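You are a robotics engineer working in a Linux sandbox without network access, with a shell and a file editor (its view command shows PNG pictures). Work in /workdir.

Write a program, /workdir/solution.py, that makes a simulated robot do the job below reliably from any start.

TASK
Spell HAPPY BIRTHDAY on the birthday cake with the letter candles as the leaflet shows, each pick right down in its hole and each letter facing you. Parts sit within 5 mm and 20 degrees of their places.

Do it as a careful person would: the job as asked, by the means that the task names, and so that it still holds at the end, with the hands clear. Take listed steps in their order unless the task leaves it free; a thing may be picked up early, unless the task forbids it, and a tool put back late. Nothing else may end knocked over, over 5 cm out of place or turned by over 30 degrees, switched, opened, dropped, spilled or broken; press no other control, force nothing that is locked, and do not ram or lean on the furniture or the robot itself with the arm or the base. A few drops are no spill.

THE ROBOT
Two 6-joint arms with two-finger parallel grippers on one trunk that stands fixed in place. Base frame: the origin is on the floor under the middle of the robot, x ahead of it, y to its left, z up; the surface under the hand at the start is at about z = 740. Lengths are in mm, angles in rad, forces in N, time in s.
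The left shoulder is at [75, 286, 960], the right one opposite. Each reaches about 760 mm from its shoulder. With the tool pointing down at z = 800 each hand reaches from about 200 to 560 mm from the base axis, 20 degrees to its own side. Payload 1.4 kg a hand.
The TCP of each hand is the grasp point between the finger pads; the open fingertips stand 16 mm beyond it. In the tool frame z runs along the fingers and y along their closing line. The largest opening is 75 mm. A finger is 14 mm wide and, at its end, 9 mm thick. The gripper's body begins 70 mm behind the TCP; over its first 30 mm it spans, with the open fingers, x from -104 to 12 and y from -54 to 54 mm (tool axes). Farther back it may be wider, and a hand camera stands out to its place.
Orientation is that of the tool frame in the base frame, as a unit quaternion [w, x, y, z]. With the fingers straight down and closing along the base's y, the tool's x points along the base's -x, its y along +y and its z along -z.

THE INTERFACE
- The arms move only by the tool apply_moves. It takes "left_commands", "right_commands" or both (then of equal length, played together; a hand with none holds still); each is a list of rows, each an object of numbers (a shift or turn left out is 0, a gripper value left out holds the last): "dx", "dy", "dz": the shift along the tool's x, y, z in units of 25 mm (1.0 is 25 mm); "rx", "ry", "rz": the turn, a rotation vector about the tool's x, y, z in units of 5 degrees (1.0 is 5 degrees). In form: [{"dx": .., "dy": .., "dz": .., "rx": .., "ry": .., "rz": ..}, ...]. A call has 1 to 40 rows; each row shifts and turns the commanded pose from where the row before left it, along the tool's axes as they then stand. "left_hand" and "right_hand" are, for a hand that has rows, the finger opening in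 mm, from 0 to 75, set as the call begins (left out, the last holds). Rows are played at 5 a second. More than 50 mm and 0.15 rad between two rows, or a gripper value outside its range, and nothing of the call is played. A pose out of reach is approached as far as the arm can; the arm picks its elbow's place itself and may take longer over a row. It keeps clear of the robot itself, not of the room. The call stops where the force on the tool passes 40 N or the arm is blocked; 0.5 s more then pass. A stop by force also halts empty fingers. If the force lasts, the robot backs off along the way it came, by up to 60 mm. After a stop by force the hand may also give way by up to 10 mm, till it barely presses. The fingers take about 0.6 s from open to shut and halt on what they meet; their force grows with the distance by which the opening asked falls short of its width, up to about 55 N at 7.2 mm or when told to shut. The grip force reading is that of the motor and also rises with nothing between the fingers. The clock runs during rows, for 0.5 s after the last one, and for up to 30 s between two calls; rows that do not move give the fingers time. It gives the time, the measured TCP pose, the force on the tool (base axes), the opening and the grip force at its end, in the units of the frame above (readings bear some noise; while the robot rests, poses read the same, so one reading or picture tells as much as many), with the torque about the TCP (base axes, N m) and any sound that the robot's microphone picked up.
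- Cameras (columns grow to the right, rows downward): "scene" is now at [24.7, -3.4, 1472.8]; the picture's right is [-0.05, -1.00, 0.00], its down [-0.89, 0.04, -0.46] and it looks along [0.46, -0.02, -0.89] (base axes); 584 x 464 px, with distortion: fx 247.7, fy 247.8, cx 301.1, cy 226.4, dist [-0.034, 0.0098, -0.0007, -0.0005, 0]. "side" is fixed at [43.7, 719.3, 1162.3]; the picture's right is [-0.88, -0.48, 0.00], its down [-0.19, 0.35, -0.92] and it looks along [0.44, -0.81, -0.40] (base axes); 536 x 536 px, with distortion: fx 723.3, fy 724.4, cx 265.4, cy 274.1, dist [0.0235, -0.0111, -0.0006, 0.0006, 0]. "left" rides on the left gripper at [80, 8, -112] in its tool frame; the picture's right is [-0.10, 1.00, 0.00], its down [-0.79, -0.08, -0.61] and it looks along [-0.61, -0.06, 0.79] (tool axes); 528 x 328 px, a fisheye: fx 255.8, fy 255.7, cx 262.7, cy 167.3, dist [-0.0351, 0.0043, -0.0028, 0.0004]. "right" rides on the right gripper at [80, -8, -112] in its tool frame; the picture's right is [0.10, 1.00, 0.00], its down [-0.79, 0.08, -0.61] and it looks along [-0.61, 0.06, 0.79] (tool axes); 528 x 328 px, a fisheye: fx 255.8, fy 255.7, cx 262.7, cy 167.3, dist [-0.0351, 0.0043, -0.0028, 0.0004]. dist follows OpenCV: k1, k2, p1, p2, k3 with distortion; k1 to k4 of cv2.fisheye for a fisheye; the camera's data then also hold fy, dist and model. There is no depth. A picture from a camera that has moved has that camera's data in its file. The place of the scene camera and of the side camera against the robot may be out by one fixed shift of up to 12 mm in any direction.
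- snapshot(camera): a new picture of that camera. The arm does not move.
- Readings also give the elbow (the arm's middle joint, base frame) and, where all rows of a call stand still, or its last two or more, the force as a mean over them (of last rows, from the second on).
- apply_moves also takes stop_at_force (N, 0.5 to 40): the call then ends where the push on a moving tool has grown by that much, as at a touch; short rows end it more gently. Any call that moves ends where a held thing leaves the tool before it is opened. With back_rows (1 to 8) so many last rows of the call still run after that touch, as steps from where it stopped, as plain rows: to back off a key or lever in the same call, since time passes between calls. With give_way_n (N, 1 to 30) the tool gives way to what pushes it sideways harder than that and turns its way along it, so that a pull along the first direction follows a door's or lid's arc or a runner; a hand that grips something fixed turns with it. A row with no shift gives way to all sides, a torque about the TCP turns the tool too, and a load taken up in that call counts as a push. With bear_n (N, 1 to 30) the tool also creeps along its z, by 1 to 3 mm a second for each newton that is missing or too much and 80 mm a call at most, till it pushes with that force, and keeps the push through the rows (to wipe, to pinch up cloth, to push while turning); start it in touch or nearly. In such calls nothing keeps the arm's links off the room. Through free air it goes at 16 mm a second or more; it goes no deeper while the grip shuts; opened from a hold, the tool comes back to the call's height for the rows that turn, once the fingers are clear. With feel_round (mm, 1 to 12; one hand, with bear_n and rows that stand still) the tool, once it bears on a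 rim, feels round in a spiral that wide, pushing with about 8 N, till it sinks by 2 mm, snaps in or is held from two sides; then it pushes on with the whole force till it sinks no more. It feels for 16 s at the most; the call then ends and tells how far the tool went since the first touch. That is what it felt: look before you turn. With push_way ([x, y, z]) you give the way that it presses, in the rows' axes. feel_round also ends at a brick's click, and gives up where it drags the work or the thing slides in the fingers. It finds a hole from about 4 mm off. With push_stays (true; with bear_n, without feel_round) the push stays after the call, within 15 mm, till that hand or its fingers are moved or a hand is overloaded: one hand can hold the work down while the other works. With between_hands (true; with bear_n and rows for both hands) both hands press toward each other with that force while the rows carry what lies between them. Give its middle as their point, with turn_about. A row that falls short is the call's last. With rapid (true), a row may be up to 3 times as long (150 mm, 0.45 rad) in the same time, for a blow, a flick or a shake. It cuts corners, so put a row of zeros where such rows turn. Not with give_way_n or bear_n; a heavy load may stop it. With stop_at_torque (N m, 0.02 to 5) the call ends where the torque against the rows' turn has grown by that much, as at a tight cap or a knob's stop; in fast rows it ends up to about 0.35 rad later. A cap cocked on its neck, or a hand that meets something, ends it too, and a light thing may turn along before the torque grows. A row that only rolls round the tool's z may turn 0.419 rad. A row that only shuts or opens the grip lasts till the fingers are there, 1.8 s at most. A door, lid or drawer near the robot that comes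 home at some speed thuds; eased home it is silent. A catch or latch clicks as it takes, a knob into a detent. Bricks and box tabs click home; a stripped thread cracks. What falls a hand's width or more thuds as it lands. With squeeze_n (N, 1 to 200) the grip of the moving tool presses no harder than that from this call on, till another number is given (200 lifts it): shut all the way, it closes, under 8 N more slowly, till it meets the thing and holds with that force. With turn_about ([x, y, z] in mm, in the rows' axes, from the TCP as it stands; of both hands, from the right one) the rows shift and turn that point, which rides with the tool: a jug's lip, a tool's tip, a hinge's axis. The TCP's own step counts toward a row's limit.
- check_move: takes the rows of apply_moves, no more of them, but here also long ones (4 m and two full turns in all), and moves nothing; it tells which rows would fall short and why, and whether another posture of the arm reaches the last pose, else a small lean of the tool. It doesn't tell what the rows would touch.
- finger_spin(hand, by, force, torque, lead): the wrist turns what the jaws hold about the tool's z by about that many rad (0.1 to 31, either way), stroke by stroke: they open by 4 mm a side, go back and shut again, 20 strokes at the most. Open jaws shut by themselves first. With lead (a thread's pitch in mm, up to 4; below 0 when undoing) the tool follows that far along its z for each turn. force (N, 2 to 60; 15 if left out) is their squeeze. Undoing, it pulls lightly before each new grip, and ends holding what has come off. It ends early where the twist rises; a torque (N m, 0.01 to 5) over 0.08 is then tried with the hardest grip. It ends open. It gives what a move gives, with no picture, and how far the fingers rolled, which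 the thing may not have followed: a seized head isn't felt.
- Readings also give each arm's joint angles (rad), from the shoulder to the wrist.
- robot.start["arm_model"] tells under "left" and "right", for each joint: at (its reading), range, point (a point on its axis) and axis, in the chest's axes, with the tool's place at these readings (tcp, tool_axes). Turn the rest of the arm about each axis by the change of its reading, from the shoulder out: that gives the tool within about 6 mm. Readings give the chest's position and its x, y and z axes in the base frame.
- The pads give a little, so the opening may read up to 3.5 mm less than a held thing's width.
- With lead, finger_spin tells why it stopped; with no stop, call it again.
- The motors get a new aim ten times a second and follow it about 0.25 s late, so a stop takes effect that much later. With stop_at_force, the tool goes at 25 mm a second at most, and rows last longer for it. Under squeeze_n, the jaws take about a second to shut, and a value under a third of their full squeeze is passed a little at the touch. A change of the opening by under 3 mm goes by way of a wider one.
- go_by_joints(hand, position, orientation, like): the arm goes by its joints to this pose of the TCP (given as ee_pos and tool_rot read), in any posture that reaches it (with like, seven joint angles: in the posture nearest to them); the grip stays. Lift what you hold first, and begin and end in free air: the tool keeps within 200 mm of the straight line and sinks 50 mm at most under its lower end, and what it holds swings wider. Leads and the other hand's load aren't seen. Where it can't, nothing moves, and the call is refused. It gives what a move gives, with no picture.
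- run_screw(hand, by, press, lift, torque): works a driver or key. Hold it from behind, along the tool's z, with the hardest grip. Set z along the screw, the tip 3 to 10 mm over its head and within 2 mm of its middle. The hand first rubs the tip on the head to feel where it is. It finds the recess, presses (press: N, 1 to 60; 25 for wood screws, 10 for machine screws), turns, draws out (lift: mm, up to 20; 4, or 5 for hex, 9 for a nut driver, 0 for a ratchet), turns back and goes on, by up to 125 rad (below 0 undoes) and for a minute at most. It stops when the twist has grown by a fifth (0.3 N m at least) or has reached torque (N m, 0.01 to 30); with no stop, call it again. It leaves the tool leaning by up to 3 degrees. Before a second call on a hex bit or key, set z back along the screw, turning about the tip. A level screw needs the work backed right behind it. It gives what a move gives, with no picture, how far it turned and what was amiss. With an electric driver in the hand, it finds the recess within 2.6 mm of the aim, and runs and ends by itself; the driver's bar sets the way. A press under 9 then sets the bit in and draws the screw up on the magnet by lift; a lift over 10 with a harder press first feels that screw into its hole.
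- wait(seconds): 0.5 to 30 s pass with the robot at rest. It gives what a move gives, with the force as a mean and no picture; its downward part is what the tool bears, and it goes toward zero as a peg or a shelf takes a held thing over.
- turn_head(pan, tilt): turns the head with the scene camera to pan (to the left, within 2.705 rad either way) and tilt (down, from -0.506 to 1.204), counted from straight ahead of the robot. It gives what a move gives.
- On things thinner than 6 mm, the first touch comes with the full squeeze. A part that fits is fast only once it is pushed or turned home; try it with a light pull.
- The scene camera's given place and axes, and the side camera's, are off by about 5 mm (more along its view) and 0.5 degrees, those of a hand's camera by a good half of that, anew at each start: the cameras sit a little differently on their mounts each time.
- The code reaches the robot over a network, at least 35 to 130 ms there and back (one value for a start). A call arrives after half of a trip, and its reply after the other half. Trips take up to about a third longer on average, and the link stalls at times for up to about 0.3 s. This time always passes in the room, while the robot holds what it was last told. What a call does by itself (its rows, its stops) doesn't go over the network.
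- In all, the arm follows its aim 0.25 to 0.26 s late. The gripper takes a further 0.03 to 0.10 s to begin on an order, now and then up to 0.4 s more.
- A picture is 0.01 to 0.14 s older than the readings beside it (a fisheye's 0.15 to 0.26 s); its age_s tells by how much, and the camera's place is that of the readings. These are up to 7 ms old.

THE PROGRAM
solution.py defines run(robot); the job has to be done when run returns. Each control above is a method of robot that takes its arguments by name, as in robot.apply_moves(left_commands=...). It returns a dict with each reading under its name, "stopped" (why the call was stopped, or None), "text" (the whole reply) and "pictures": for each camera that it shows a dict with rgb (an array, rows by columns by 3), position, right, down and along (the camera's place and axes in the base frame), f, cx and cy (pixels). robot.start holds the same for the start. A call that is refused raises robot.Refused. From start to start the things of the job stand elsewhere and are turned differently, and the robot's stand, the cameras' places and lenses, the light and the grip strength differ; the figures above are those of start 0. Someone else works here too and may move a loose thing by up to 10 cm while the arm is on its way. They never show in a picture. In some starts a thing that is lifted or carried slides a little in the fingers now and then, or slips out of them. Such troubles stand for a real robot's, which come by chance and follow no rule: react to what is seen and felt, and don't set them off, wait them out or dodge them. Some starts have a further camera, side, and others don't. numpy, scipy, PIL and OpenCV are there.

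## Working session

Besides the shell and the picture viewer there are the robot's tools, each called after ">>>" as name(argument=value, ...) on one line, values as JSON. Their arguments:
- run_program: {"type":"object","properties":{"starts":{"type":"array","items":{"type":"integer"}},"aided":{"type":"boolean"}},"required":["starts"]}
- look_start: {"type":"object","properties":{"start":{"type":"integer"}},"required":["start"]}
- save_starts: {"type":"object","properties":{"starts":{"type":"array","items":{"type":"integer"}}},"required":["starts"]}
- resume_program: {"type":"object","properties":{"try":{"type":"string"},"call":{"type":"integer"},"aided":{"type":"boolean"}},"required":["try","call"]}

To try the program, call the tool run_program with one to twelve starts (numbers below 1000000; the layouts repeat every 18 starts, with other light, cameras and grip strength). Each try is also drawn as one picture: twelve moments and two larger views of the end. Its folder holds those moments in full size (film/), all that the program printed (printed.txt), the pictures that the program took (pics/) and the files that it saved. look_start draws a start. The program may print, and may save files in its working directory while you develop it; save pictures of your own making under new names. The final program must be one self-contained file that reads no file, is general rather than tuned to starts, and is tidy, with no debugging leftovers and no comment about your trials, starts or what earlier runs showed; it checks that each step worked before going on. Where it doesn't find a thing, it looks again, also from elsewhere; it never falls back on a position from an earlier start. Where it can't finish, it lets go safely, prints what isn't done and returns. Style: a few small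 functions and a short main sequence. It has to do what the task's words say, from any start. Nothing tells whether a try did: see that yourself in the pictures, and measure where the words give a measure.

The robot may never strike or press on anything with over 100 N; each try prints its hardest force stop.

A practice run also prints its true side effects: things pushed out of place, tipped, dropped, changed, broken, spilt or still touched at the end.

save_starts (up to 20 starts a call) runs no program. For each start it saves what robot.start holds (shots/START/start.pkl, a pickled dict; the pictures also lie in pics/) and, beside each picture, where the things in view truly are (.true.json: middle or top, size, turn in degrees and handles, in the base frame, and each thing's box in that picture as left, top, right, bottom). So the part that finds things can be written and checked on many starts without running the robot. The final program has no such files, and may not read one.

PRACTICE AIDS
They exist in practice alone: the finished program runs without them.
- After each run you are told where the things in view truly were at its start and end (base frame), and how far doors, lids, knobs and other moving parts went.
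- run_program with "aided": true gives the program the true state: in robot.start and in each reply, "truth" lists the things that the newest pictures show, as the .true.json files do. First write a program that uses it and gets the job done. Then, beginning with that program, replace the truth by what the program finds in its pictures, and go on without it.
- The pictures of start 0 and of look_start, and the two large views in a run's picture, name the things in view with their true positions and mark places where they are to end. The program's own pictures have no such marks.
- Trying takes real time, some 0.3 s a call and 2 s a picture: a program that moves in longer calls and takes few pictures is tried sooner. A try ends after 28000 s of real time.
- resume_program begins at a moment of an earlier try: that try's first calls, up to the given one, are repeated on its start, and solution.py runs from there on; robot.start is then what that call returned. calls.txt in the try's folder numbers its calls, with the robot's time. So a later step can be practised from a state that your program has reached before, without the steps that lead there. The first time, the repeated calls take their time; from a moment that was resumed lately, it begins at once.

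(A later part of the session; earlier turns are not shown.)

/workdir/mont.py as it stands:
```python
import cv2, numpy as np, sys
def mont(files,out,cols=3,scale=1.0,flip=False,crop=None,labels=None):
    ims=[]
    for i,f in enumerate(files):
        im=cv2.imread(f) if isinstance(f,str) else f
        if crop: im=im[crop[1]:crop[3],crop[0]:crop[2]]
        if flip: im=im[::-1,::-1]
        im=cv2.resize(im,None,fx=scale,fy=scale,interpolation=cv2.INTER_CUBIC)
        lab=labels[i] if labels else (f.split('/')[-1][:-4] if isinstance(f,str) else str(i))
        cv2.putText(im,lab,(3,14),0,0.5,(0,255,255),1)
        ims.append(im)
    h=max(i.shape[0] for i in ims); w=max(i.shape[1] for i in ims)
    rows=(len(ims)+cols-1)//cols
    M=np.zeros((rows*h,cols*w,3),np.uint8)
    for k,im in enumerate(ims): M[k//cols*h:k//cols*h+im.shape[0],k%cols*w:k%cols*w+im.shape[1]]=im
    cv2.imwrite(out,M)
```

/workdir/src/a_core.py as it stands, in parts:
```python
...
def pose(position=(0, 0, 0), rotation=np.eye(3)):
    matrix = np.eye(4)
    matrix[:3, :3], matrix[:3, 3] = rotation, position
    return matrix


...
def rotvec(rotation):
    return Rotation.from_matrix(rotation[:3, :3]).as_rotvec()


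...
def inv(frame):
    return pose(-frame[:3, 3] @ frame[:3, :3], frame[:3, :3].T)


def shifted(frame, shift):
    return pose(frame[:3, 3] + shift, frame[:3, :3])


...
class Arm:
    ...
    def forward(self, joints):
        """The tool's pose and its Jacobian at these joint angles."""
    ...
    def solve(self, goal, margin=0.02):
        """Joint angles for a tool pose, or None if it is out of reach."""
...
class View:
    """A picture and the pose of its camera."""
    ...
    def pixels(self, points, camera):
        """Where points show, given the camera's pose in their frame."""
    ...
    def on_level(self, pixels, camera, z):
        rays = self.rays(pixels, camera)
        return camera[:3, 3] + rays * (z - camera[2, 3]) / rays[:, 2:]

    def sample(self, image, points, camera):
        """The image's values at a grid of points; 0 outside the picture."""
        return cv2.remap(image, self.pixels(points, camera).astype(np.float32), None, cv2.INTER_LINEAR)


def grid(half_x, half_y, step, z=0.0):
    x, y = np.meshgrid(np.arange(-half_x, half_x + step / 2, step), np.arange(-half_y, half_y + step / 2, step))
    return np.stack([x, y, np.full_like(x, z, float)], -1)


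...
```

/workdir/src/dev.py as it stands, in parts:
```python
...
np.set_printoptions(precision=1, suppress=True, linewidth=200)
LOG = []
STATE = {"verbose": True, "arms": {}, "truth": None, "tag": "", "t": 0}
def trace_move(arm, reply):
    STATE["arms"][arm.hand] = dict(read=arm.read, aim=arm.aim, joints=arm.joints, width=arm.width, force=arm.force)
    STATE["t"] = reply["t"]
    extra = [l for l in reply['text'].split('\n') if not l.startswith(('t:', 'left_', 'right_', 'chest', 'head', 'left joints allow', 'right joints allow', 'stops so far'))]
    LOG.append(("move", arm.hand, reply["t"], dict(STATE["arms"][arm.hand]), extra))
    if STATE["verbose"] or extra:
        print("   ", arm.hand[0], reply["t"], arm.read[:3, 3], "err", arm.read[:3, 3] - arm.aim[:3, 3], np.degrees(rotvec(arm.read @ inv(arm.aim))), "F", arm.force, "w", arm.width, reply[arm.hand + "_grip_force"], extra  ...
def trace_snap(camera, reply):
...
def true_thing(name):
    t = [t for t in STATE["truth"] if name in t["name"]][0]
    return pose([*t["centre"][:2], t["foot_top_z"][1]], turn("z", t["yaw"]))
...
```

```bash
cd /workdir; python3 - <<'EOF'
s=open('src/dev.py').read()
s=s.replace('''    if STATE["verbose"] or extra:
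        print("   ",''','''    if STATE["verbose"] or extra:
        dbg("   ",''')
s=s.replace('LOG = []','''LOG = []
_dev = open("dev.txt", "w")
def dbg(*a):
    print(*a, file=_dev, flush=True)''')
open('src/dev.py','w').write(s)
EOF
cat > src/b_cake.py <<'EOF'

# ---------------------------------------------------------------- the cake in a hand camera
# The cake's frame: x along the writing, y toward the strawberries, z up from the icing.

HOLES = np.array([[26 * (i - 2), 28, 0] for i in range(5)] + [[26 * (i - 3.5), -28, 0] for i in range(8)], float)
RIM, BEAD = np.array([116.5, 66.5, 1.0]), 4.5


def peaks(score, least, size):
    """Sub-pixel places (column, row) of the local maxima, the highest first."""
    rows, columns = np.nonzero(((score == ndimage.maximum_filter(score, size)) & (score > least))[1:-1, 1:-1])
    found = []
    for r, c in sorted(zip(rows + 1, columns + 1), key=lambda at: -score[at]):
        lines = score[r, c - 1:c + 2], score[r - 1:r + 2, c]
        found.append([c, r] + np.array([(a - b) / (2 * (a + b - 2 * m) - 1e-9) for a, m, b in lines]))
    return np.reshape(found, (-1, 2))


def ring_pixels(view, camera):
    """The middles of the red rings that are in full view."""
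    step, half = 0.75, np.array([165.0, 105.0])
    radius = np.linalg.norm(grid(8.25, 8.25, step), axis=-1)
    ring = np.exp(-((radius - 4.7) / 1.9) ** 2).astype(np.float32)
    red = view.sample(view.log[..., 0] - view.log[..., 1], grid(*half, step), camera)
    likeness = cv2.matchTemplate(red, ring, cv2.TM_CCOEFF_NORMED)
    contrast = cv2.matchTemplate(red, ring, cv2.TM_CCOEFF) / (ring.var() * ring.size)
    spots = peaks(np.where(contrast > 0.2, likeness, 0), 0.78, 11) * step + 8.25 - half
    return view.pixels(np.c_[spots, np.zeros(len(spots))], camera)


def rim_stations():
    """Points along the piped rim, with the rim's outward direction."""
    long = [([x, side * RIM[1], RIM[2]], [0, side, 0]) for side in (1, -1) for x in np.arange(-102, 103, 12)]
    short = [([side * RIM[0], y, RIM[2]], [side, 0, 0]) for side in (1, -1) for y in np.arange(-54, 55, 12)]
    return np.array(long + short, float).transpose(1, 0, 2)


def rim_pixels(view, camera, search):
    """Where the white icing meets the pink rim. Gives the stations at which it shows, and the pixels."""
    points, outward = rim_stations()
    along = np.cross(outward, [0, 0, 1])
    to_camera = camera[:3, 3] - points
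    inset = BEAD * np.hypot(np.sum(to_camera * outward, 1), to_camera[:, 2]) / to_camera[:, 2]
    across = np.arange(-search - 4, search + 4.1, 0.5)
    line = points[:, None] + (across - inset[:, None])[..., None] * outward[:, None]
    strip = line[:, :, None] + np.linspace(-5, 5, 9)[:, None] * along[:, None, None]
    logs = view.sample(view.log, strip.reshape(len(points), -1, 3), camera).reshape(*strip.shape)
    pink = (logs @ [1, -2, 1]).mean(2)
    rise = ndimage.gaussian_filter1d(pink, 2.0, order=1)[:, 7:-7]
    seen, spots = [], []
    for i, slope in enumerate(rise):
        k = slope.argmax()
        inside, bead = logs[i, k:k + 3], logs[i, k + 11:k + 15]
        white = inside.min() > np.log(60) and np.ptp(inside @ [1, -1, 0]) < 0.25
        if 0 < k < len(slope) - 1 and slope[k] > 0.03 and white and (bead @ [1, -1, 0]).min() > 0.15:
            a, m, b = slope[k - 1:k + 2]
            seen.append(i)
            spots.append(line[i, k + 7] + 0.25 * (a - b) / (a + b - 2 * m) * outward[i])
    return np.array(seen, int), view.pixels(np.reshape(spots, (-1, 3)), camera)


def nudged(camera, change):
    """The camera turned (degrees) and shifted (mm)."""
    return pose(camera[:3, 3] + change[3:], cv2.Rodrigues(np.radians(change[:3]))[0] @ camera[:3, :3])


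def fit_cake(view, guess, rings):
    """Refine the camera's pose in the cake's frame. Also gives how much of the cake agrees with it."""
    points, outward = rim_stations()
    change = np.zeros(6)
    for search in (12, 8, 4):
        camera = nudged(guess, change)
        gaps = np.linalg.norm(view.on_level(rings, camera, 0)[:, None] - HOLES, axis=2) if len(rings) else np.zeros((0, 1))
        near = gaps.min(1) < search
        holes, spots = HOLES[gaps.argmin(1)[near]], rings[near]
        seen, edges = rim_pixels(view, camera, search)
        if len(seen) < 6:
            return guess, 0
        rays = view.rays(edges, np.eye(4))

        def misses(change):
            camera = nudged(guess, change)
            normal = np.cross(np.cross(outward[seen], [0, 0, 1]), rays @ camera[:3, :3].T)
            normal *= np.sign(np.sum(normal * outward[seen], 1))[:, None] / np.linalg.norm(normal, axis=1)[:, None]
            rim = np.sum((points[seen] - camera[:3, 3]) * normal, 1) - BEAD
            return np.r_[(view.pixels(holes, camera) - spots).ravel() / 0.25, rim / 0.7, change / [5, 5, 5, 30, 30, 30]]

        fit = least_squares(misses, change, loss="soft_l1" if search > 4 else "cauchy", ftol=1e-4)
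        change = fit.x
    good = np.abs(fit.fun[:-6]) < 2
    on_rings, on_rim = good[:2 * len(holes)], good[2 * len(holes):]
    ends = np.sum(on_rim & (outward[seen, 0] != 0))
    STATE["fit"] = dict(rings=len(rings), holes=len(holes), on_rings=on_rings.sum(), on_rim=on_rim.sum(), seen=seen, edges=edges, spots=spots, ends=ends, res=fit.fun)  #DEV
    return nudged(guess, change), on_rings.sum() + on_rim.sum() if ends >= 3 else 0


def track_cake(view, guess, leeway=45):
    """The camera's pose in the cake's frame, or None if the cake isn't about where it was expected."""
    rings = ring_pixels(view, guess)
    shifts = [np.zeros(3)]
    if len(rings):
        spots = view.on_level(rings, guess, 0)
        offsets = (HOLES[:, None] - spots).reshape(-1, 3)
        votes = np.exp(-np.sum((offsets[:, None] - offsets) ** 2, 2) / 50).sum(1)
        for i in np.argsort(-votes):
            new = min(np.linalg.norm(offsets[i] - s) for s in shifts) > 7
            if new and np.linalg.norm(offsets[i]) < leeway and votes[i] > 0.5 * votes.max() and len(shifts) < 5:
                shifts.append(offsets[i])
    camera, support = max((fit_cake(view, shifted(guess, s), rings) for s in shifts), key=lambda fit: fit[1])
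    if support < 20:
        return None
    camera, support = fit_cake(view, camera, ring_pixels(view, camera))
    return camera if support >= 20 else None

EOF
cat > off.py <<'EOF'
import pickle,glob,sys,os,time
from mont import mont
def load(*parts):
    g={}
    src=''.join(open('/workdir/src/'+p+'.py').read() for p in parts)+open('/workdir/src/dev.py').read().replace('open("dev.txt", "w")','__import__("sys").stdout')
    open('/tmp/_off.py','w').write(src)
    exec(compile(src,'/tmp/_off.py','exec'),g); return g
def getlog(run):
    import cv2
    st,L=pickle.load(open(f'/workdir/runs/{run}/log.pkl','rb'))
    S=[]
    for l in L:
        if l[0]=='snap':
            p=dict(l[2]); p['rgb']=cv2.imdecode(p['png'],1)
            S.append(dict(cam=l[1],pic=p,arms=l[3],truth=l[4],tag=l[5],t=l[6],info=l[7]))
    return st,S,L
EOF
cat > an2.py <<'EOF'
from off import *
globals().update(load('a_core','b_cake'))
np.set_printoptions(precision=2)
out=[]
for s in (0,7,13,16):
    st,S,L=getlog(f'006_start{s}')
    for k,e in enumerate(S):
        if e['tag']!='cake': continue
        STATE['truth']=e['truth']; cake=true_thing('cake'); cake[2,3]=804
        v=View(e['pic']); t=time.time()
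        c=track_cake(v,inv(cake)@v.camera)
        if c is None: print(s,k,'lost'); continue
        f=STATE['fit']; W=cake@c
        d=np.r_[np.degrees(rotvec(W@inv(v.camera))),W[:3,3]-v.camera[:3,3]]
        if s==0: print(s,k,e['cam'][0],f['rings'],f['holes'],f['on_rings'],len(f['seen']),f['on_rim'],f['ends'],d,e['arms'][e['cam']]['joints'],round(time.time()-t,2))
        out.append(dict(s=s,k=k,h=e['cam'],cam=c,read=v.camera,cake=cake,arm=e['arms'][e['cam']],fit=f,pic={a:b for a,b in e['pic'].items() if a!='png'}))
pickle.dump(out,open('pnp2.pkl','wb'))
EOF
python3 an2.py
```

```text
0 1 l 12 12 24 18 11 8 [ 2.01  2.1  -0.56  6.14  7.93  0.52] [ 0.83  0.92  0.79  1.29  1.5  -0.48] 0.57
0 2 l 10 10 20 19 7 3 [ 2.23  2.15 -0.46  9.16  6.91  2.77] [0.85 0.76 1.17 1.08 1.61 0.26] 0.61
0 3 l 13 13 21 29 21 11 [ 3.02  1.96 -0.58  3.82  3.81  1.37] [ 0.77  0.42  1.63  0.66  1.32 -0.48] 0.9
0 4 l 11 11 18 22 17 10 [ 2.97  1.91 -0.36  4.49  6.71  1.4 ] [ 0.79  0.61  1.48  0.6   1.35 -0.41] 0.97
0 5 l 13 13 26 28 15 4 [ 2.29  1.79 -0.45  6.42  5.74  1.04] [0.8  0.44 1.61 0.78 1.59 0.05] 1.04
0 6 l 13 13 26 31 20 10 [ 2.38  1.85 -0.38  7.08  6.74  0.54] [ 0.91  0.7   1.22  1.19  1.55 -0.8 ] 0.81
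0 7 l 13 13 26 23 8 7 [ 1.91  2.04 -0.64  3.18  5.36  0.52] [ 0.68  0.59  1.48  0.66  1.42 -0.34] 1.14
0 8 l 11 11 16 31 19 7 [ 2.99  2.45 -0.66  6.74  3.27  4.4 ] [ 0.69  0.42  1.76  0.54  1.56 -0.03] 1.23
0 9 l 8 8 14 23 14 5 [ 0.9   3.37 -0.9  10.    6.99  0.87] [0.61 0.64 1.25 1.1  1.77 0.92] 1.07
0 10 lost
0 11 lost
0 12 l 11 11 22 31 16 3 [ 1.93  2.42 -0.62  7.39  4.68  1.92] [0.67 0.47 1.59 0.86 1.8  0.79] 1.03
0 13 l 7 7 12 28 21 12 [ 2.67  1.76 -0.66  0.86 -0.98  2.34] [ 0.56  0.44  1.61  0.81  1.21 -0.88] 0.77
0 14 l 11 11 12 36 34 15 [ 3.73  1.61 -0.44  1.99 -0.33  5.23] [ 0.67  0.42  1.73  0.72  1.23 -0.88] 1.25
0 15 l 13 13 26 22 14 10 [ 2.21  1.9  -0.59  5.76  7.45  0.56] [ 0.89  0.77  1.17  1.09  1.48 -0.71] 0.83
0 16 l 13 13 21 36 26 16 [ 2.99  1.88 -0.47  3.79  3.77  1.92] [ 0.77  0.45  1.65  0.77  1.31 -0.75] 1.11
0 17 l 11 11 16 35 34 14 [ 3.71  1.53 -0.59  0.94 -2.97  6.1 ] [ 0.61  0.42  1.66  0.82  1.23 -0.94] 0.92
0 18 l 10 10 20 20 18 9 [ 2.55  1.81 -0.53  5.62  8.25  0.27] [ 0.89  0.61  1.35  0.89  1.35 -0.62] 0.56
0 19 l 13 13 26 26 19 11 [ 2.44  1.86 -0.6   4.37  5.81  0.68] [ 0.82  0.7   1.19  1.06  1.42 -0.67] 0.52
0 20 l 11 11 17 30 21 14 [ 2.25  1.78 -0.74  1.9   2.96  0.72] [ 0.67  0.72  1.22  1.06  1.38 -0.91] 0.53
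0 21 l 10 10 20 19 16 7 [ 2.15  2.   -0.6   7.45  9.39  0.54] [ 0.94  0.85  0.99  1.16  1.47 -0.61] 0.36
0 22 l 6 6 11 30 22 13 [ 2.7   1.77 -0.61  1.17 -0.75  2.42] [ 0.56  0.43  1.61  0.87  1.23 -0.94] 0.6
0 29 lost
0 30 r 11 11 16 27 25 3 [-5.13  3.38 -0.96 13.41 14.55 -0.28] [0.62 0.49 1.62 0.88 1.79 0.94] 1.0
0 31 r 13 13 19 22 22 8 [-5.47  1.63 -1.57  0.72 12.37 -2.2 ] [ 0.86  0.84  0.97  1.26  1.54 -0.53] 0.92
0 32 r 10 10 17 39 37 12 [-4.9   1.46 -1.42 -4.39 11.35  0.16] [ 0.74  0.57  1.39  1.16  1.52 -1.1 ] 0.9
0 33 r 12 12 20 37 37 15 [-3.96  2.15 -1.35 -2.51 11.09  1.29] [ 0.69  0.34  1.86  0.57  1.34 -0.54] 1.25
0 34 r 7 7 9 26 26 7 [-5.02  2.24 -1.62  6.11 16.79 -4.3 ] [0.69 0.77 1.07 1.03 1.64 0.25] 0.72
0 35 lost
0 36 r 13 13 20 29 29 13 [-4.82  1.81 -1.31 -1.44 12.01 -0.45] [ 0.8   0.66  1.31  0.99  1.48 -0.52] 1.0
0 37 r 12 12 20 41 39 15 [-4.72  1.88 -1.29  5.04 15.98 -0.72] [0.79 0.52 1.44 1.03 1.58 0.08] 0.9
0 38 r 11 11 22 38 33 15 [-2.02  0.51 -1.36 -6.29  7.62 -3.92] [ 0.69  0.62  1.3   1.21  1.57 -0.62] 1.05
0 39 r 9 9 13 28 28 7 [-4.62  3.38 -1.01  8.83 18.14  1.55] [0.58 0.57 1.39 0.89 1.68 0.34] 0.79
0 40 r 10 10 17 42 41 14 [-4.66  1.39 -1.53 -2.65 12.9   0.18] [ 0.71  0.75  1.11  1.27  1.57 -0.72] 1.0
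0 41 r 11 11 19 38 36 13 [-4.57  1.6  -1.56 -2.76  8.47 -0.03] [ 0.76  0.66  1.36  1.04  1.49 -0.79] 0.84
0 42 r 7 7 8 19 19 4 [-5.7   2.03 -1.51 -3.19  9.81  0.18] [ 0.77  0.58  1.44  0.81  1.25 -0.76] 0.51
0 43 r 10 10 17 41 39 14 [-4.37  1.66 -1.35 -5.34 12.39  0.94] [ 0.67  0.59  1.35  1.12  1.46 -0.94] 0.71
0 44 r 12 12 17 35 32 9 [-4.99  2.12 -1.3  -4.45 13.34 -0.19] [ 0.66  0.76  1.08  1.11  1.37 -0.82] 1.24
0 45 r 11 11 19 41 41 13 [-4.14  1.72 -1.72 -5.4  10.64  2.01] [ 0.66  0.3   1.81  0.86  1.34 -0.9 ] 1.2
0 46 r 11 11 18 39 36 13 [-4.04  1.7  -1.33 -5.75 13.3   1.46] [ 0.59  0.7   1.21  1.17  1.5  -0.92] 0.9
0 47 r 7 7 12 35 34 10 [-3.92  1.5  -1.5  -3.93  8.51  1.01] [ 0.68  0.49  1.64  0.95  1.5  -0.92] 0.46
0 48 r 12 12 19 32 30 10 [-4.34  2.37 -1.28 -5.16 11.49  0.92] [ 0.62  0.43  1.6   0.79  1.19 -0.83] 0.54
0 49 r 9 9 16 38 38 14 [-3.9   1.52 -1.64 -5.21 11.38  1.46] [ 0.63  0.45  1.6   1.    1.46 -0.86] 0.45
0 50 r 12 12 19 40 38 14 [-3.75  1.98 -1.53 -6.16 11.61  1.9 ] [ 0.57  0.32  1.76  0.86  1.3  -0.93] 0.69
7 1 lost
7 9 lost
7 10 lost
7 46 lost
13 7 lost
13 18 lost
13 30 lost
13 36 lost
16 2 lost
16 5 lost
16 6 lost
16 8 lost
16 13 lost
16 14 lost
16 15 lost
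16 16 lost
16 17 lost
16 18 lost
16 19 lost
16 22 lost
16 30 lost
16 31 lost
16 33 lost
16 34 lost
16 35 lost
16 37 lost
16 38 lost
16 39 lost
16 41 lost
16 42 lost
16 43 lost
16 46 lost
16 47 lost
16 48 lost
16 50 lost
```

```bash
cd /workdir; cat > an3.py <<'EOF'
from off import *
globals().update(load('a_core','b_cake'))
np.set_printoptions(precision=2)
def ringpnp(v,guess):
    rings=ring_pixels(v,guess)
    if len(rings)<6: return None
    spots=v.on_level(rings,guess,0); best=[]
    off=(HOLES[:,None]-spots).reshape(-1,3); off=off[np.linalg.norm(off,axis=1)<45]
    votes=np.exp(-np.sum((off[:,None]-off)**2,2)/50).sum(1); sh=[]
    for i in np.argsort(-votes):
        if all(np.linalg.norm(off[i]-s)>7 for s in sh) and len(sh)<3: sh.append(off[i])
    for s in sh:
        c=shifted(guess,s)
        for it in range(3):
            if it==2: rings=ring_pixels(v,c)
            if len(rings)<5: break
            g=np.linalg.norm(v.on_level(rings,c,0)[:,None]-HOLES,axis=2); n=g.min(1)<10; a=g.argmin(1)[n]
            r=least_squares(lambda x:np.r_[(v.pixels(HOLES[a],nudged(c,x))-rings[n]).ravel()/.2,x/[5,5,5,30,30,30]],np.zeros(6),loss='soft_l1'); c=nudged(c,r.x)
        else:
            if (a<5).sum()>=2 and (a>=5).sum()>=2: best.append(((abs(r.fun[:-6])<2).sum()-np.linalg.norm(s)/20,c,len(a),np.median(abs(r.fun[:-6]))*.2))
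    return max(best,key=lambda b:b[0])[1:] if best else None
out=[];ims=[]
for s in (0,7,13,16):
    st,S,L=getlog(f'006_start{s}')
    for k,e in enumerate(S):
        if e['tag']!='cake': continue
        STATE['truth']=e['truth']; cake=true_thing('cake'); cake[2,3]=804
        v=View(e['pic']); r=ringpnp(v,inv(cake)@v.camera)
        if r is None: print(s,k,'lost',end='; '); continue
        c,n,rms=r
        seen,edges=rim_pixels(v,c,5)
        out.append(dict(s=s,k=k,h=e['cam'],cam=c,read=v.camera,cake=cake,arm=e['arms'][e['cam']],n=n,rms=rms,seen=seen,rays=v.rays(edges,c) if len(seen) else np.zeros((0,3))))
        if k in (5,16) :
            im=cv2.resize(v.rgb[:,:,::-1],None,fx=2,fy=2,interpolation=cv2.INTER_CUBIC)
            for p in edges: cv2.circle(im,tuple(int(x) for x in p*2+.5),2,(0,255,0),-1)
            ims.append(im[:480,250:800])
pickle.dump(out,open('pnp2.pkl','wb'))
mont(ims,'v/a.png',cols=4,flip=True,scale=0.75)
print(len(out),np.percentile([o['rms'] for o in out],[10,50,90,100]))
P,O=rim_stations()
for s in (0,7,13,16):
    G=[o for o in out if o['s']==s and o['n']>=9]
    I=np.concatenate([o['seen'] for o in G]);Rr=np.concatenate([o['rays'] for o in G]);C=np.concatenate([np.tile(o['cam'][:3,3],(len(o['seen']),1)) for o in G])
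    n=np.cross(np.cross(O[I],[0,0,1]),Rr); n*=np.sign((n*O[I]).sum(1))[:,None]/np.linalg.norm(n,axis=1)[:,None]
    def f(x):
        p=P[I]+O[I]*[x[0],x[1],0]+[0,0,x[2]]
        return ((p-C)*n).sum(1)-x[3]
    r=least_squares(f,[0,0,0,4.5],loss='soft_l1',f_scale=.3)
    print(s,len(G),len(I),RIM+r.x[:3],r.x[3],np.percentile(abs(r.fun),[50,90]))
    ang=np.degrees(np.arcsin(n[:,2]))
    print([(a,round(float(np.median(f([0,0,0,0])[(ang>a)&(ang<a+15)])),2)) for a in range(-60,75,15) if ((ang>a)&(ang<a+15)).sum()>5])
EOF
python3 an3.py
```

```text
0 29 lost; 7 17 lost; 13 35 lost; 13 43 lost; 13 50 lost; 16 8 lost; 16 12 lost; 169 [0.02 0.03 0.05 0.09]
0 38 1135 [114.9   66.19   2.61] 3.0675572657062773 [0.73 1.72]
[(-45, 4.01), (-30, 4.22), (-15, 4.26), (0, 4.08), (15, 4.16), (30, 2.99), (45, 2.82)]
7 37 1149 [114.29  64.93   1.77] 2.063222893475332 [0.73 1.77]
[(-45, 2.31), (-30, 4.05), (-15, 4.24), (0, 3.81), (15, 4.25), (30, 3.0), (45, 2.74)]
13 34 1087 [113.89  64.17   1.17] 1.6014751841839947 [0.58 2.07]
[(-45, 4.72), (-30, 2.16), (-15, 1.86), (0, 4.16), (15, 4.2), (30, 3.57), (45, 2.99)]
16 35 885 [116.57  68.34   3.94] 5.069078362328366 [0.61 1.93]
[(-45, 4.69), (-30, 4.69), (-15, 4.73), (0, 2.09), (15, 2.08), (30, 1.69), (45, 2.5)]
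```

View /workdir/v/a.png

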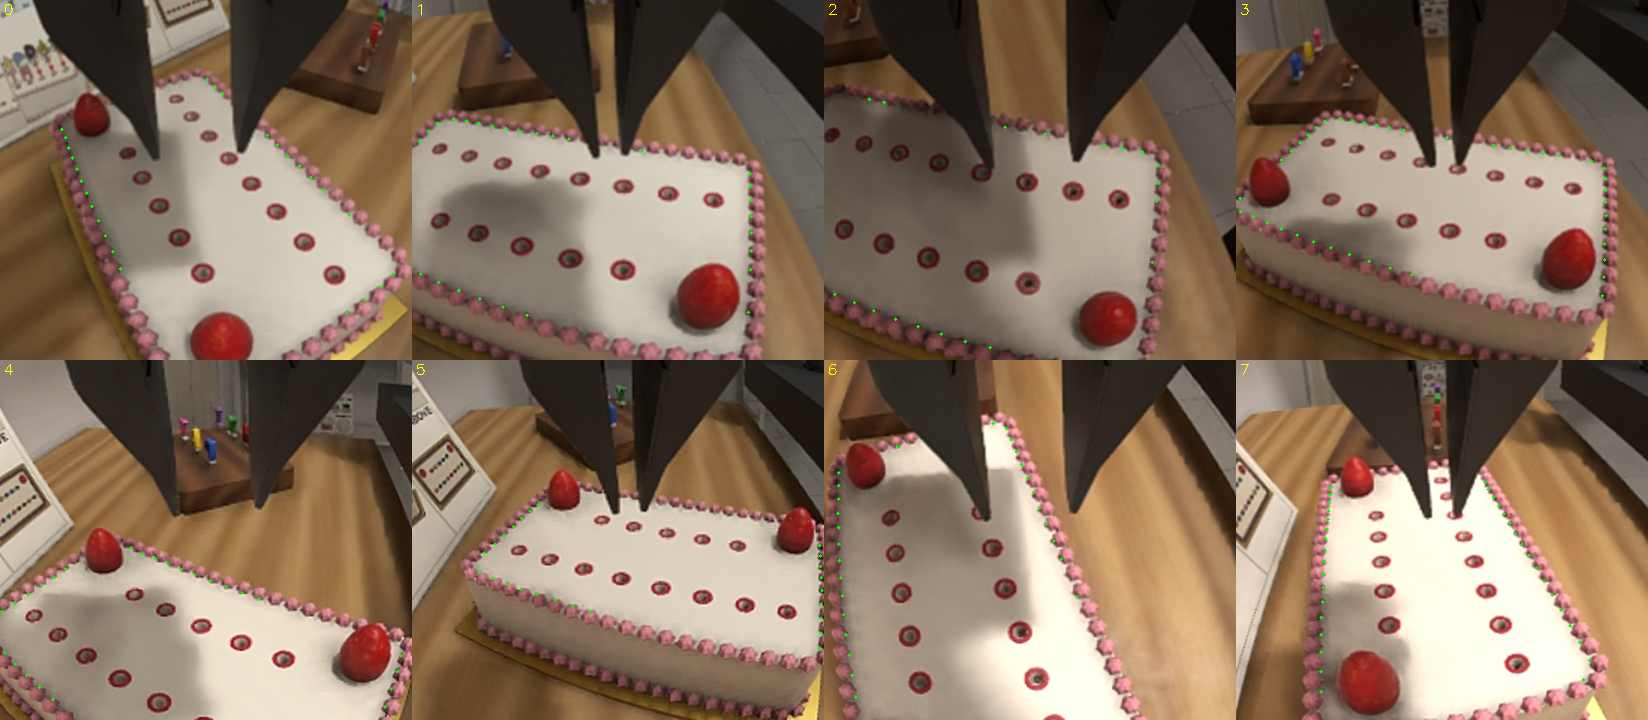

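```bash
cd /workdir; cat > an4.py <<'EOF'
from off import *
globals().update(load('a_core','b_cake'))
np.set_printoptions(precision=2)
D=pickle.load(open('pnp2.pkl','rb'))
class Rb: pass
def gravity(arm,q):
    # lever arms of gravity: elbow mass, wrist mass
    frame,J=arm.forward(q); return frame,J
for s in (0,7,13,16):
    st,S,L=getlog(f'006_start{s}'); rb=Rb(); rb.start=st
    for h in ('left','right'):
        arm=Arm(rb,h); G=[o for o in D if o['s']==s and o['h']==h and o['n']>=7]
        E=[];Js=[];Q=[];dQ=[]
        for o in G:
            W=o['cake']@o['cam']; rd=o['read']
            e=np.r_[W[:3,3]-rd[:3,3],rotvec(W@inv(rd))]
            fr,J=arm.forward(o['arm']['joints']); J=J.copy(); J[:3]+=np.cross(J[3:].T,rd[:3,3]-fr[:3,3]).T
            E.append(e);Js.append((J,rd,o['cake']));Q.append(o['arm']['joints'])
        w=np.array([1,1,1,200,200,200.])
        def design(J,rd,cake,q):
            A=[J]
            A.append(np.r_[rd[:3,:3],np.zeros((3,3))]); A.append(np.r_[np.zeros((3,3)),rd[:3,:3]])
            A.append(np.r_[np.eye(3),np.zeros((3,3))]); A.append(np.r_[np.cross([0,0,1],rd[:3,3]-cake[:3,3]),0,0,1][:,None])
            return np.hstack(A)
        A=np.array([design(*j,q) for j,q in zip(Js,Q)]); E=np.array(E)
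        pri=1/np.r_[[0.05]*6,[3]*3,[0.006]*3,0.5,0.5,2,0.006]
        ok=np.ones(len(E),bool)
        for it in range(3):
            M=np.vstack([(A[ok]*w[:,None]).reshape(-1,A.shape[2]),np.diag(pri)]); y=np.r_[(E[ok]*w).ravel(),np.zeros(len(pri))]
            x=np.linalg.lstsq(M,y,rcond=None)[0]; r=E-A@x; ok=np.linalg.norm(r*w,axis=1)<15
        print(s,h,ok.sum(),len(ok),'offs',np.degrees(x[:6]),'mount',x[6:9],np.degrees(x[9:12]),'cake',x[12:15])
        print('    rms',r[ok,:3].std(0),np.degrees(r[ok,3:].std(0)))
        dq=np.array([np.linalg.solve(j[0],rr) for j,rr in zip(Js,r)])
        print('    joint rms',np.degrees(dq[ok].std(0)))
        if s in(0,16) and h=='left':
            pq=None
            for o,q,d in zip(G,Q,dq):
                prev=[e for e in S][o['k']-1]['arms'][h]['joints']
                print('      ',q,np.sign(q-prev).astype(int),np.degrees(d))
EOF
python3 an4.py
```

```text
0 left 22 22 offs [-1.34  1.03 -1.43  3.17 -0.27 -1.03] mount [-2.66 -0.76  2.89] [ 0.07 -0.15  0.01] cake [ 1.12 -0.83  0.91]
    rms [0.93 1.62 0.56] [0.1  0.09 0.1 ]
    joint rms [0.24 0.21 0.4  0.26 0.12 0.21]
       [ 0.83  0.92  0.79  1.29  1.5  -0.48] [ 1  1 -1 -1 -1  1] [-0.12  0.18 -0.43  0.18 -0.04 -0.08]
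       [0.85 0.76 1.17 1.08 1.61 0.26] [ 1 -1  1 -1  1  1] [-0.21  0.33 -0.69  0.44  0.2  -0.1 ]
       [ 0.77  0.42  1.63  0.66  1.32 -0.48] [-1 -1  1 -1 -1 -1] [ 0.   -0.17  0.47 -0.21 -0.12 -0.09]
       [ 0.79  0.61  1.48  0.6   1.35 -0.41] [ 1  1 -1 -1  1  1] [-0.2  -0.33  0.43  0.02 -0.11 -0.06]
       [0.8  0.44 1.61 0.78 1.59 0.05] [ 1 -1  1  1  1  1] [-0.23  0.    0.19 -0.23 -0.1  -0.18]
       [ 0.91  0.7   1.22  1.19  1.55 -0.8 ] [ 1  1 -1  1 -1 -1] [-0.26 -0.09  0.12 -0.32  0.05 -0.1 ]
       [ 0.68  0.59  1.48  0.66  1.42 -0.34] [-1 -1  1 -1 -1  1] [ 0.23 -0.02 -0.06  0.21  0.07  0.09]
       [ 0.69  0.42  1.76  0.54  1.56 -0.03] [ 1 -1  1 -1  1  1] [-0.06 -0.05 -0.02  0.08 -0.11  0.  ]
       [0.61 0.64 1.25 1.1  1.77 0.92] [-1  1 -1  1  1  1] [ 0.38  0.58 -1.09  0.61  0.1   0.24]
       [0.86 0.36 1.74 0.71 1.85 0.67] [ 1 -1  1 -1  1 -1] [-0.25 -0.    0.19 -0.25 -0.04 -0.17]
       [0.84 0.36 1.74 0.64 1.88 0.61] [-1 -1  1 -1  1 -1] [ 0.03  0.01  0.24 -0.39 -0.13 -0.17]
       [0.67 0.47 1.59 0.86 1.8  0.79] [-1  1 -1  1 -1  1] [ 0.28  0.26 -0.6   0.36  0.21  0.17]
       [ 0.56  0.44  1.61  0.81  1.21 -0.88] [-1 -1  1 -1 -1 -1] [ 0.44  0.28 -0.36  0.13  0.13  0.35]
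       [ 0.67  0.42  1.73  0.72  1.23 -0.88] [ 1 -1  1 -1  1  1] [ 0.1   0.12 -0.2   0.21  0.16  0.04]
       [ 0.89  0.77  1.17  1.09  1.48 -0.71] [ 1  1 -1  1  1  1] [-0.09 -0.04 -0.04  0.03  0.03 -0.12]
       [ 0.77  0.45  1.65  0.77  1.31 -0.75] [-1 -1  1 -1 -1 -1] [-0.05  0.01  0.08  0.04 -0.   -0.13]
       [ 0.61  0.42  1.66  0.82  1.23 -0.94] [-1 -1  1  1 -1 -1] [ 0.26  0.08 -0.02 -0.16  0.06  0.27]
       [ 0.89  0.61  1.35  0.89  1.35 -0.62] [ 1  1 -1  1  1  1] [-0.35 -0.36  0.6  -0.15 -0.23 -0.31]
       [ 0.82  0.7   1.19  1.06  1.42 -0.67] [-1  1 -1  1  1 -1] [ 0.04 -0.11  0.16 -0.12  0.08 -0.02]
       [ 0.67  0.72  1.22  1.06  1.38 -0.91] [-1  1  1  0 -1 -1] [ 0.24  0.19 -0.43  0.18 -0.02  0.15]
       [ 0.94  0.85  0.99  1.16  1.47 -0.61] [ 1  1 -1  1  1  1] [-0.31 -0.11  0.05  0.07 -0.13 -0.3 ]
       [ 0.56  0.43  1.61  0.87  1.23 -0.94] [-1 -1  1 -1 -1 -1] [ 0.39  0.02  0.08 -0.29  0.21  0.56]
0 right 21 21 offs [-0.21  1.08 -1.27  2.24  0.67  1.12] mount [3.66 0.98 6.57] [ 0.06 -0.   -0.11] cake [ 0.78  0.65 -1.24]
    rms [0.74 1.38 0.73] [0.16 0.13 0.16]
    joint rms [0.19 0.13 0.24 0.22 0.15 0.15]
7 left 20 20 offs [-0.71  0.5  -0.34  1.03 -0.72 -0.79] mount [0.92 3.22 1.96] [0.07 0.05 0.02] cake [-0.09  0.22 -0.06]
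    rms [0.91 1.12 0.92] [0.1  0.08 0.18]
    joint rms [0.17 0.17 0.46 0.28 0.12 0.18]
7 right 22 22 offs [ 0.52  0.01 -0.29  0.85  1.8   2.  ] mount [1.21 2.   2.65] [-0.35  0.09  0.08] cake [ 0.09  0.13 -1.03]
    rms [0.69 1.21 0.51] [0.17 0.12 0.17]
    joint rms [0.18 0.18 0.33 0.26 0.13 0.18]
13 left 21 21 offs [ 0.27 -0.72  0.97 -1.41  0.86  4.19] mount [ 1.63 -3.18 -1.82] [0.01 0.6  0.33] cake [-0.69  0.42  3.41]
    rms [0.59 1.23 1.18] [0.12 0.09 0.17]
    joint rms [0.17 0.18 0.41 0.29 0.12 0.18]
13 right 18 19 offs [ 2.23 -0.64  0.27 -1.73  4.12 -1.49] mount [-4.14  1.    2.22] [ 0.13 -0.1   0.04] cake [-0.49 -0.39 -1.7 ]
    rms [0.83 0.68 0.7 ] [0.16 0.11 0.17]
    joint rms [0.1  0.24 0.47 0.33 0.15 0.17]
16 left 20 20 offs [-0.13 -0.43  0.66 -0.94  0.15  2.01] mount [-0.62  0.14  1.74] [-0.16  0.01 -0.01] cake [-0.37  0.42 -0.74]
    rms [0.64 1.01 0.91] [0.12 0.07 0.16]
    joint rms [0.13 0.17 0.47 0.28 0.1  0.15]
       [0.87 0.94 0.84 1.22 1.61 0.28] [ 1  1 -1 -1  1  1] [-0.16 -0.18  0.6  -0.45  0.1   0.01]
       [ 0.8   0.55  1.44  0.71  1.34 -0.45] [-1 -1  1 -1 -1 -1] [ 0.14 -0.05  0.03  0.08  0.02 -0.17]
       [ 0.81  0.75  1.24  0.69  1.36 -0.39] [ 1  1 -1 -1  1  1] [-0.15 -0.37  0.61 -0.15  0.1  -0.17]
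       [0.83 0.58 1.4  0.85 1.59 0.09] [ 1 -1  1  1  1  1] [-0.05 -0.02  0.12 -0.21  0.07 -0.08]
       [ 0.93  0.89  0.91  1.31  1.55 -0.78] [ 1  1 -1  1 -1 -1] [-0.01  0.11  0.16 -0.26  0.29  0.37]
       [ 0.71  0.72  1.27  0.73  1.44 -0.3 ] [-1 -1  1 -1 -1  1] [ 0.18 -0.28  0.36 -0.06  0.05 -0.08]
       [0.73 0.55 1.57 0.6  1.58 0.01] [ 1 -1  1 -1  1  1] [-0.11 -0.1  -0.1   0.14 -0.1  -0.11]
       [0.89 0.49 1.55 0.78 1.86 0.7 ] [ 1 -1  1 -1  1 -1] [-0.05  0.    0.04 -0.13  0.05 -0.07]
       [0.87 0.49 1.55 0.71 1.89 0.65] [-1  1  0 -1  1 -1] [ 0.12 -0.14  0.26 -0.28 -0.08 -0.18]
       [0.71 0.6  1.4  0.94 1.81 0.83] [-1  1 -1  1 -1  1] [ 0.08 -0.02 -0.19  0.07 -0.14  0.02]
       [ 0.72  0.54  1.56  0.77  1.24 -0.83] [-1 -1  1 -1 -1 -1] [ 0.11 -0.02 -0.27  0.2   0.02  0.07]
       [ 0.91  0.95  0.86  1.23  1.48 -0.69] [ 1  1 -1  1  1  1] [-0.    0.03  0.18 -0.05  0.08  0.06]
       [ 0.8   0.57  1.47  0.81  1.32 -0.71] [-1 -1  1 -1 -1 -1] [-0.02  0.06 -0.31  0.33  0.06 -0.03]
       [ 0.66  0.54  1.49  0.86  1.24 -0.89] [-1 -1  1  1 -1 -1] [ 0.14 -0.14  0.04 -0.17  0.01  0.24]
       [ 0.91  0.77  1.07  0.99  1.36 -0.59] [ 1  1 -1  1  1  1] [-0.23 -0.21  0.62 -0.33 -0.03 -0.23]
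       [ 0.85  0.89  0.85  1.2   1.42 -0.64] [-1  1 -1  1  1 -1] [ 0.04 -0.31  0.83 -0.56  0.05  0.11]
       [ 0.7   0.89  0.91  1.19  1.4  -0.86] [-1 -1  1 -1 -1 -1] [ 0.17 -0.12  0.16 -0.14 -0.    0.22]
       [ 0.95  1.13  0.48  1.4   1.47 -0.59] [ 1  1 -1  1  1  1] [-0.19 -0.56  1.56 -0.79  0.01 -0.07]
       [ 0.61  0.54  1.46  0.89  1.25 -0.88] [-1 -1  1 -1 -1 -1] [ 0.21  0.1  -0.51  0.35 -0.11  0.09]
       [ 0.67  0.66  1.26  1.06  1.36 -0.93] [ 1  1 -1  1  1 -1] [-0.01  0.08 -0.32  0.11 -0.21  0.14]
16 right 22 22 offs [-0.05  1.99 -2.26  2.71  1.47 -2.19] mount [-2.41  2.14 -0.46] [0.21 0.12 0.15] cake [1.49 1.1  0.15]
    rms [1.18 1.79 1.03] [0.19 0.16 0.16]
    joint rms [0.27 0.21 0.49 0.45 0.12 0.26]
```

```bash
cd /workdir
python3 -c "
from off import *
import cv2
ims=[]
for s in (0,16):
    st,S,L=getlog(f'006_start{s}')
    B=[e for e in S if e['tag']=='block']
    for i in (0,1,2,5,6,8): ims.append(B[i]['pic']['rgb'][:,:,::-1].copy())
mont(ims,'v/a.png',flip=True)
"
```

```text
(no output)
```

View /workdir/v/a.png

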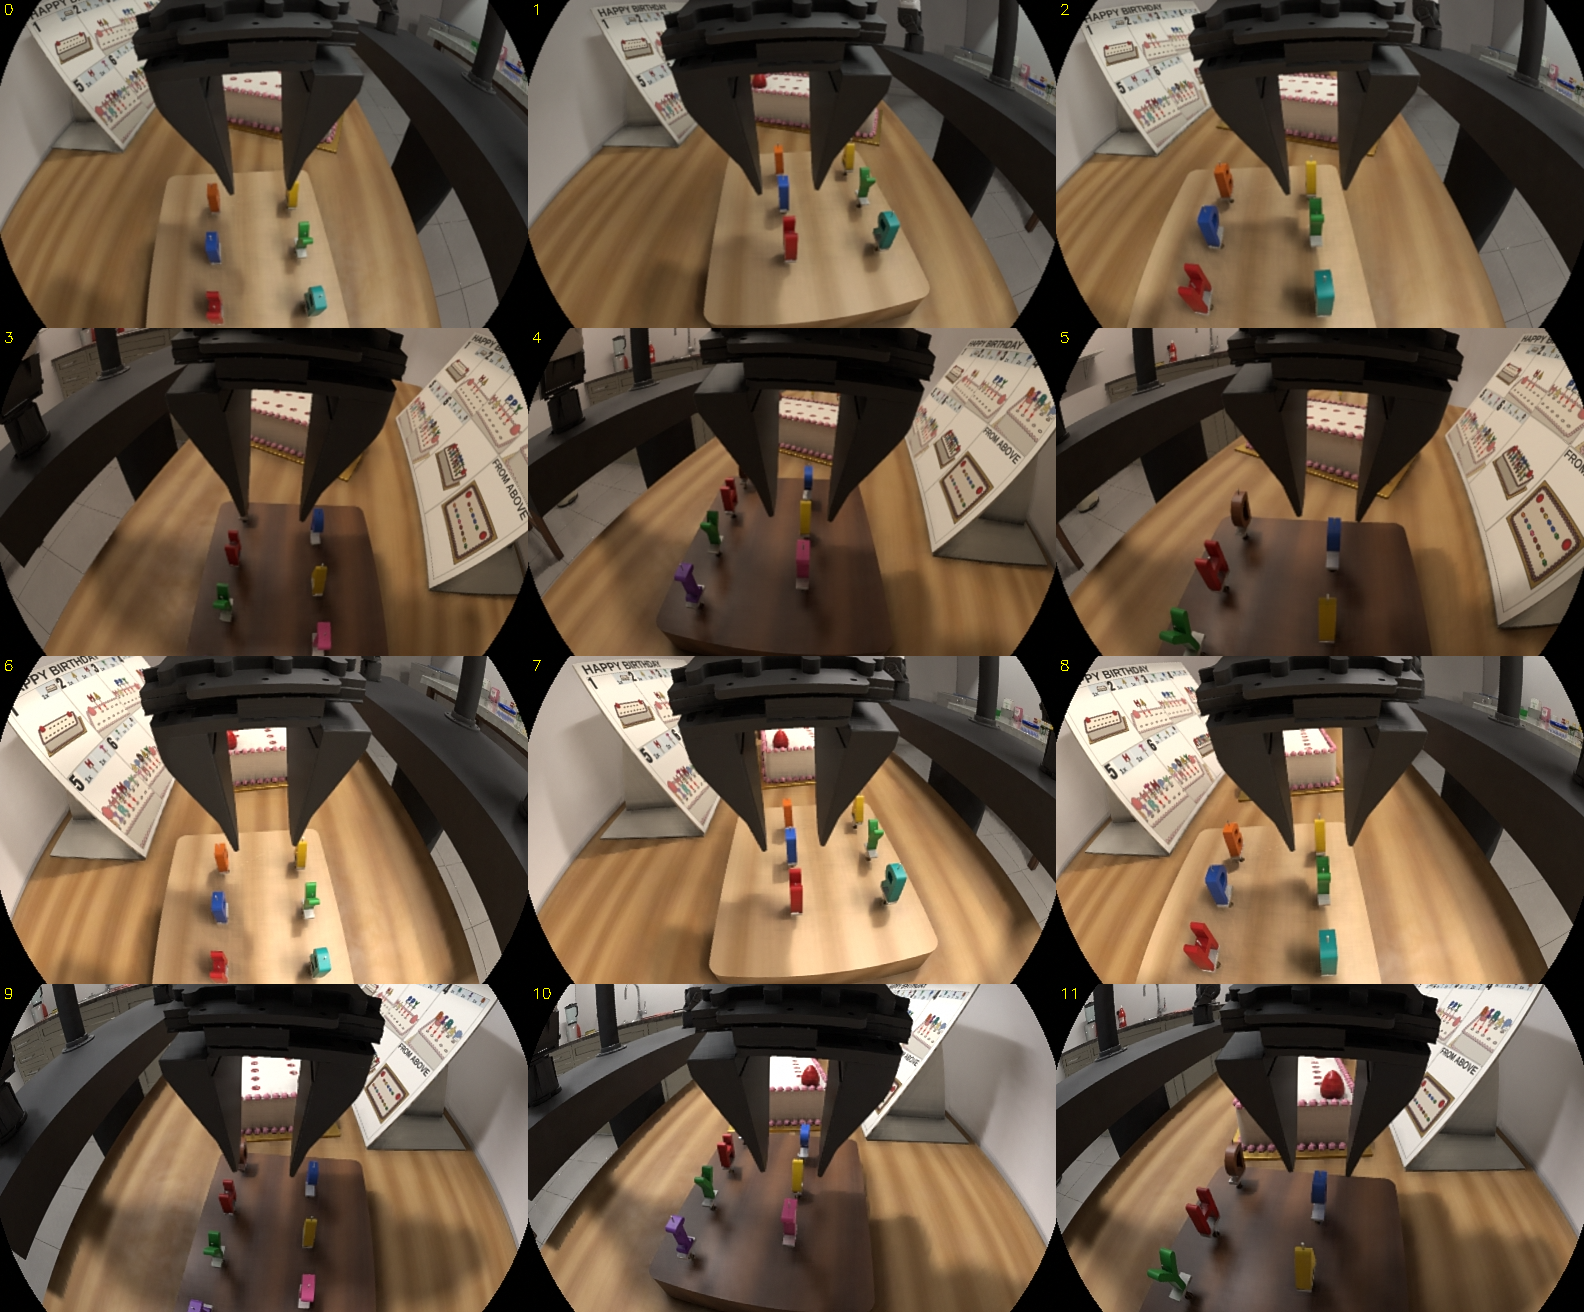

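```bash
cd /workdir; cat > an5.py <<'EOF'
from off import *
globals().update(load('a_core','b_cake'))
np.set_printoptions(precision=2)
D=pickle.load(open('pnp2.pkl','rb'))
SS={s:getlog(f'006_start{s}')[1] for s in (0,7,13,16)}
V=[(View(SS[o['s']][o['k']]['pic']),o['cam']) for o in D if o['n']>=10]
print(len(V))
def mosaic(P):
    A=[]
    for v,c in V:
        im=v.sample(v.rgb,P,c).astype(np.float32); im[im.sum(2)<170]=np.nan; A.append(im)
    return np.nanmedian(np.array(A),0),np.array(A)
import warnings; warnings.simplefilter('ignore')
V=V[::2]
ims=[]
for z in (2,-60):
    P=grid(150,100,0.5,z); m,A=mosaic(P); m=np.nan_to_num(m)
    im=cv2.resize(m[::-1,:,::-1].astype(np.uint8),None,fx=1.3,fy=1.3); ims.append(im)
    if z==2:
        pk=np.log(m+10)@[1,-2,1]
        b=ndimage.gaussian_filter(pk,5)-ndimage.gaussian_filter(pk,9)
        B=peaks(b,0.05,13)*0.5-[150,100]; B=B[(abs(B[:,0])>111)|(abs(B[:,1])>60)]
        print(len(B)); print(B[np.argsort(np.arctan2(B[:,1],B[:,0]))].round(1).tolist())
    else:
        g=np.log(m+10)@[0,1,-1]
        for nm,pr,h in(('x',g[100:300].mean(0),150),('y',g[:,100:500].mean(1),100)):
            d=np.gradient(pr); print(nm,d[:70].argmax()*.5-h,(len(d)-70+d[-70:].argmin())*.5-h)
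# vertical slices: through a strawberry, and along the board's edge
for y in (38.5,):
    U,W=np.meshgrid(np.arange(-150,150,.5),np.arange(50,-80,-.5)); m,A=mosaic(np.stack([U,U*0+y,W],-1)); ims.append(cv2.resize(np.nan_to_num(m)[:,:,::-1].astype(np.uint8),None,fx=1.3,fy=1.3))
U,W=np.meshgrid(np.arange(-150,150,.5),np.arange(50,-80,-.5)); V=[(v,c) for v,c in V if c[1,3]>110]; print(len(V)); m,A=mosaic(np.stack([U,U*0+85,W],-1)); ims.append(cv2.resize(np.nan_to_num(m)[:,:,::-1].astype(np.uint8),None,fx=1.3,fy=1.3))
print(np.c_[W[200:240,0],np.nanmean(m[200:240,150:450],1)].round(0)[::2].tolist())
mont(ims,'v/a.png',cols=2)
EOF
python3 an5.py
```

```text
126
64
[[-115.6, -4.4], [-115.7, -15.5], [-115.7, -26.6], [-115.7, -37.6], [-115.6, -48.9], [-114.9, -59.9], [-105.4, -65.5], [-94.4, -65.4], [-83.1, -65.6], [-72.2, -65.4], [-61.2, -65.3], [-49.9, -65.5], [-38.9, -65.4], [-27.8, -65.4], [-16.8, -65.3], [-5.5, -65.4], [5.8, -65.4], [16.9, -65.4], [28.0, -65.5], [38.9, -65.5], [50.2, -65.4], [61.3, -65.4], [72.3, -65.6], [83.4, -65.5], [94.3, -65.3], [105.6, -65.5], [115.0, -59.8], [115.6, -48.3], [115.4, -37.3], [115.5, -26.1], [115.5, -15.0], [115.7, -4.0], [115.8, 7.2], [115.6, 18.1], [115.7, 29.4], [115.5, 39.9], [116.2, 51.5], [115.1, 62.7], [105.1, 68.3], [94.4, 68.0], [83.1, 68.3], [72.3, 68.1], [61.0, 68.2], [49.9, 68.2], [38.7, 68.2], [27.6, 68.4], [16.5, 68.3], [5.4, 68.3], [-5.7, 68.3], [-16.7, 68.3], [-28.1, 68.4], [-39.1, 68.4], [-50.3, 68.2], [-61.4, 68.1], [-72.5, 68.1], [-83.4, 68.2], [-94.4, 67.8], [-105.4, 67.8], [-114.1, 62.3], [-113.8, 53.0], [-116.3, 39.4], [-115.6, 28.5], [-115.5, 18.0], [-115.6, 6.8]]
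x -133.0 133.0
y -80.5 85.0
10
[[-50.0, 123.0, 92.0, 42.0], [-51.0, 119.0, 88.0, 40.0], [-52.0, 113.0, 83.0, 36.0], [-53.0, 109.0, 78.0, 33.0], [-54.0, 108.0, 77.0, 34.0], [-55.0, 106.0, 75.0, 34.0], [-56.0, 103.0, 73.0, 35.0], [-57.0, 102.0, 73.0, 38.0], [-58.0, 103.0, 75.0, 41.0], [-59.0, 103.0, 76.0, 44.0], [-60.0, 104.0, 77.0, 47.0], [-61.0, 106.0, 79.0, 49.0], [-62.0, 107.0, 80.0, 52.0], [-63.0, 109.0, 82.0, 53.0], [-64.0, 110.0, 82.0, 54.0], [-65.0, 111.0, 83.0, 56.0], [-66.0, 112.0, 84.0, 57.0], [-67.0, 112.0, 84.0, 57.0], [-68.0, 113.0, 85.0, 58.0], [-69.0, 114.0, 86.0, 58.0]]
```

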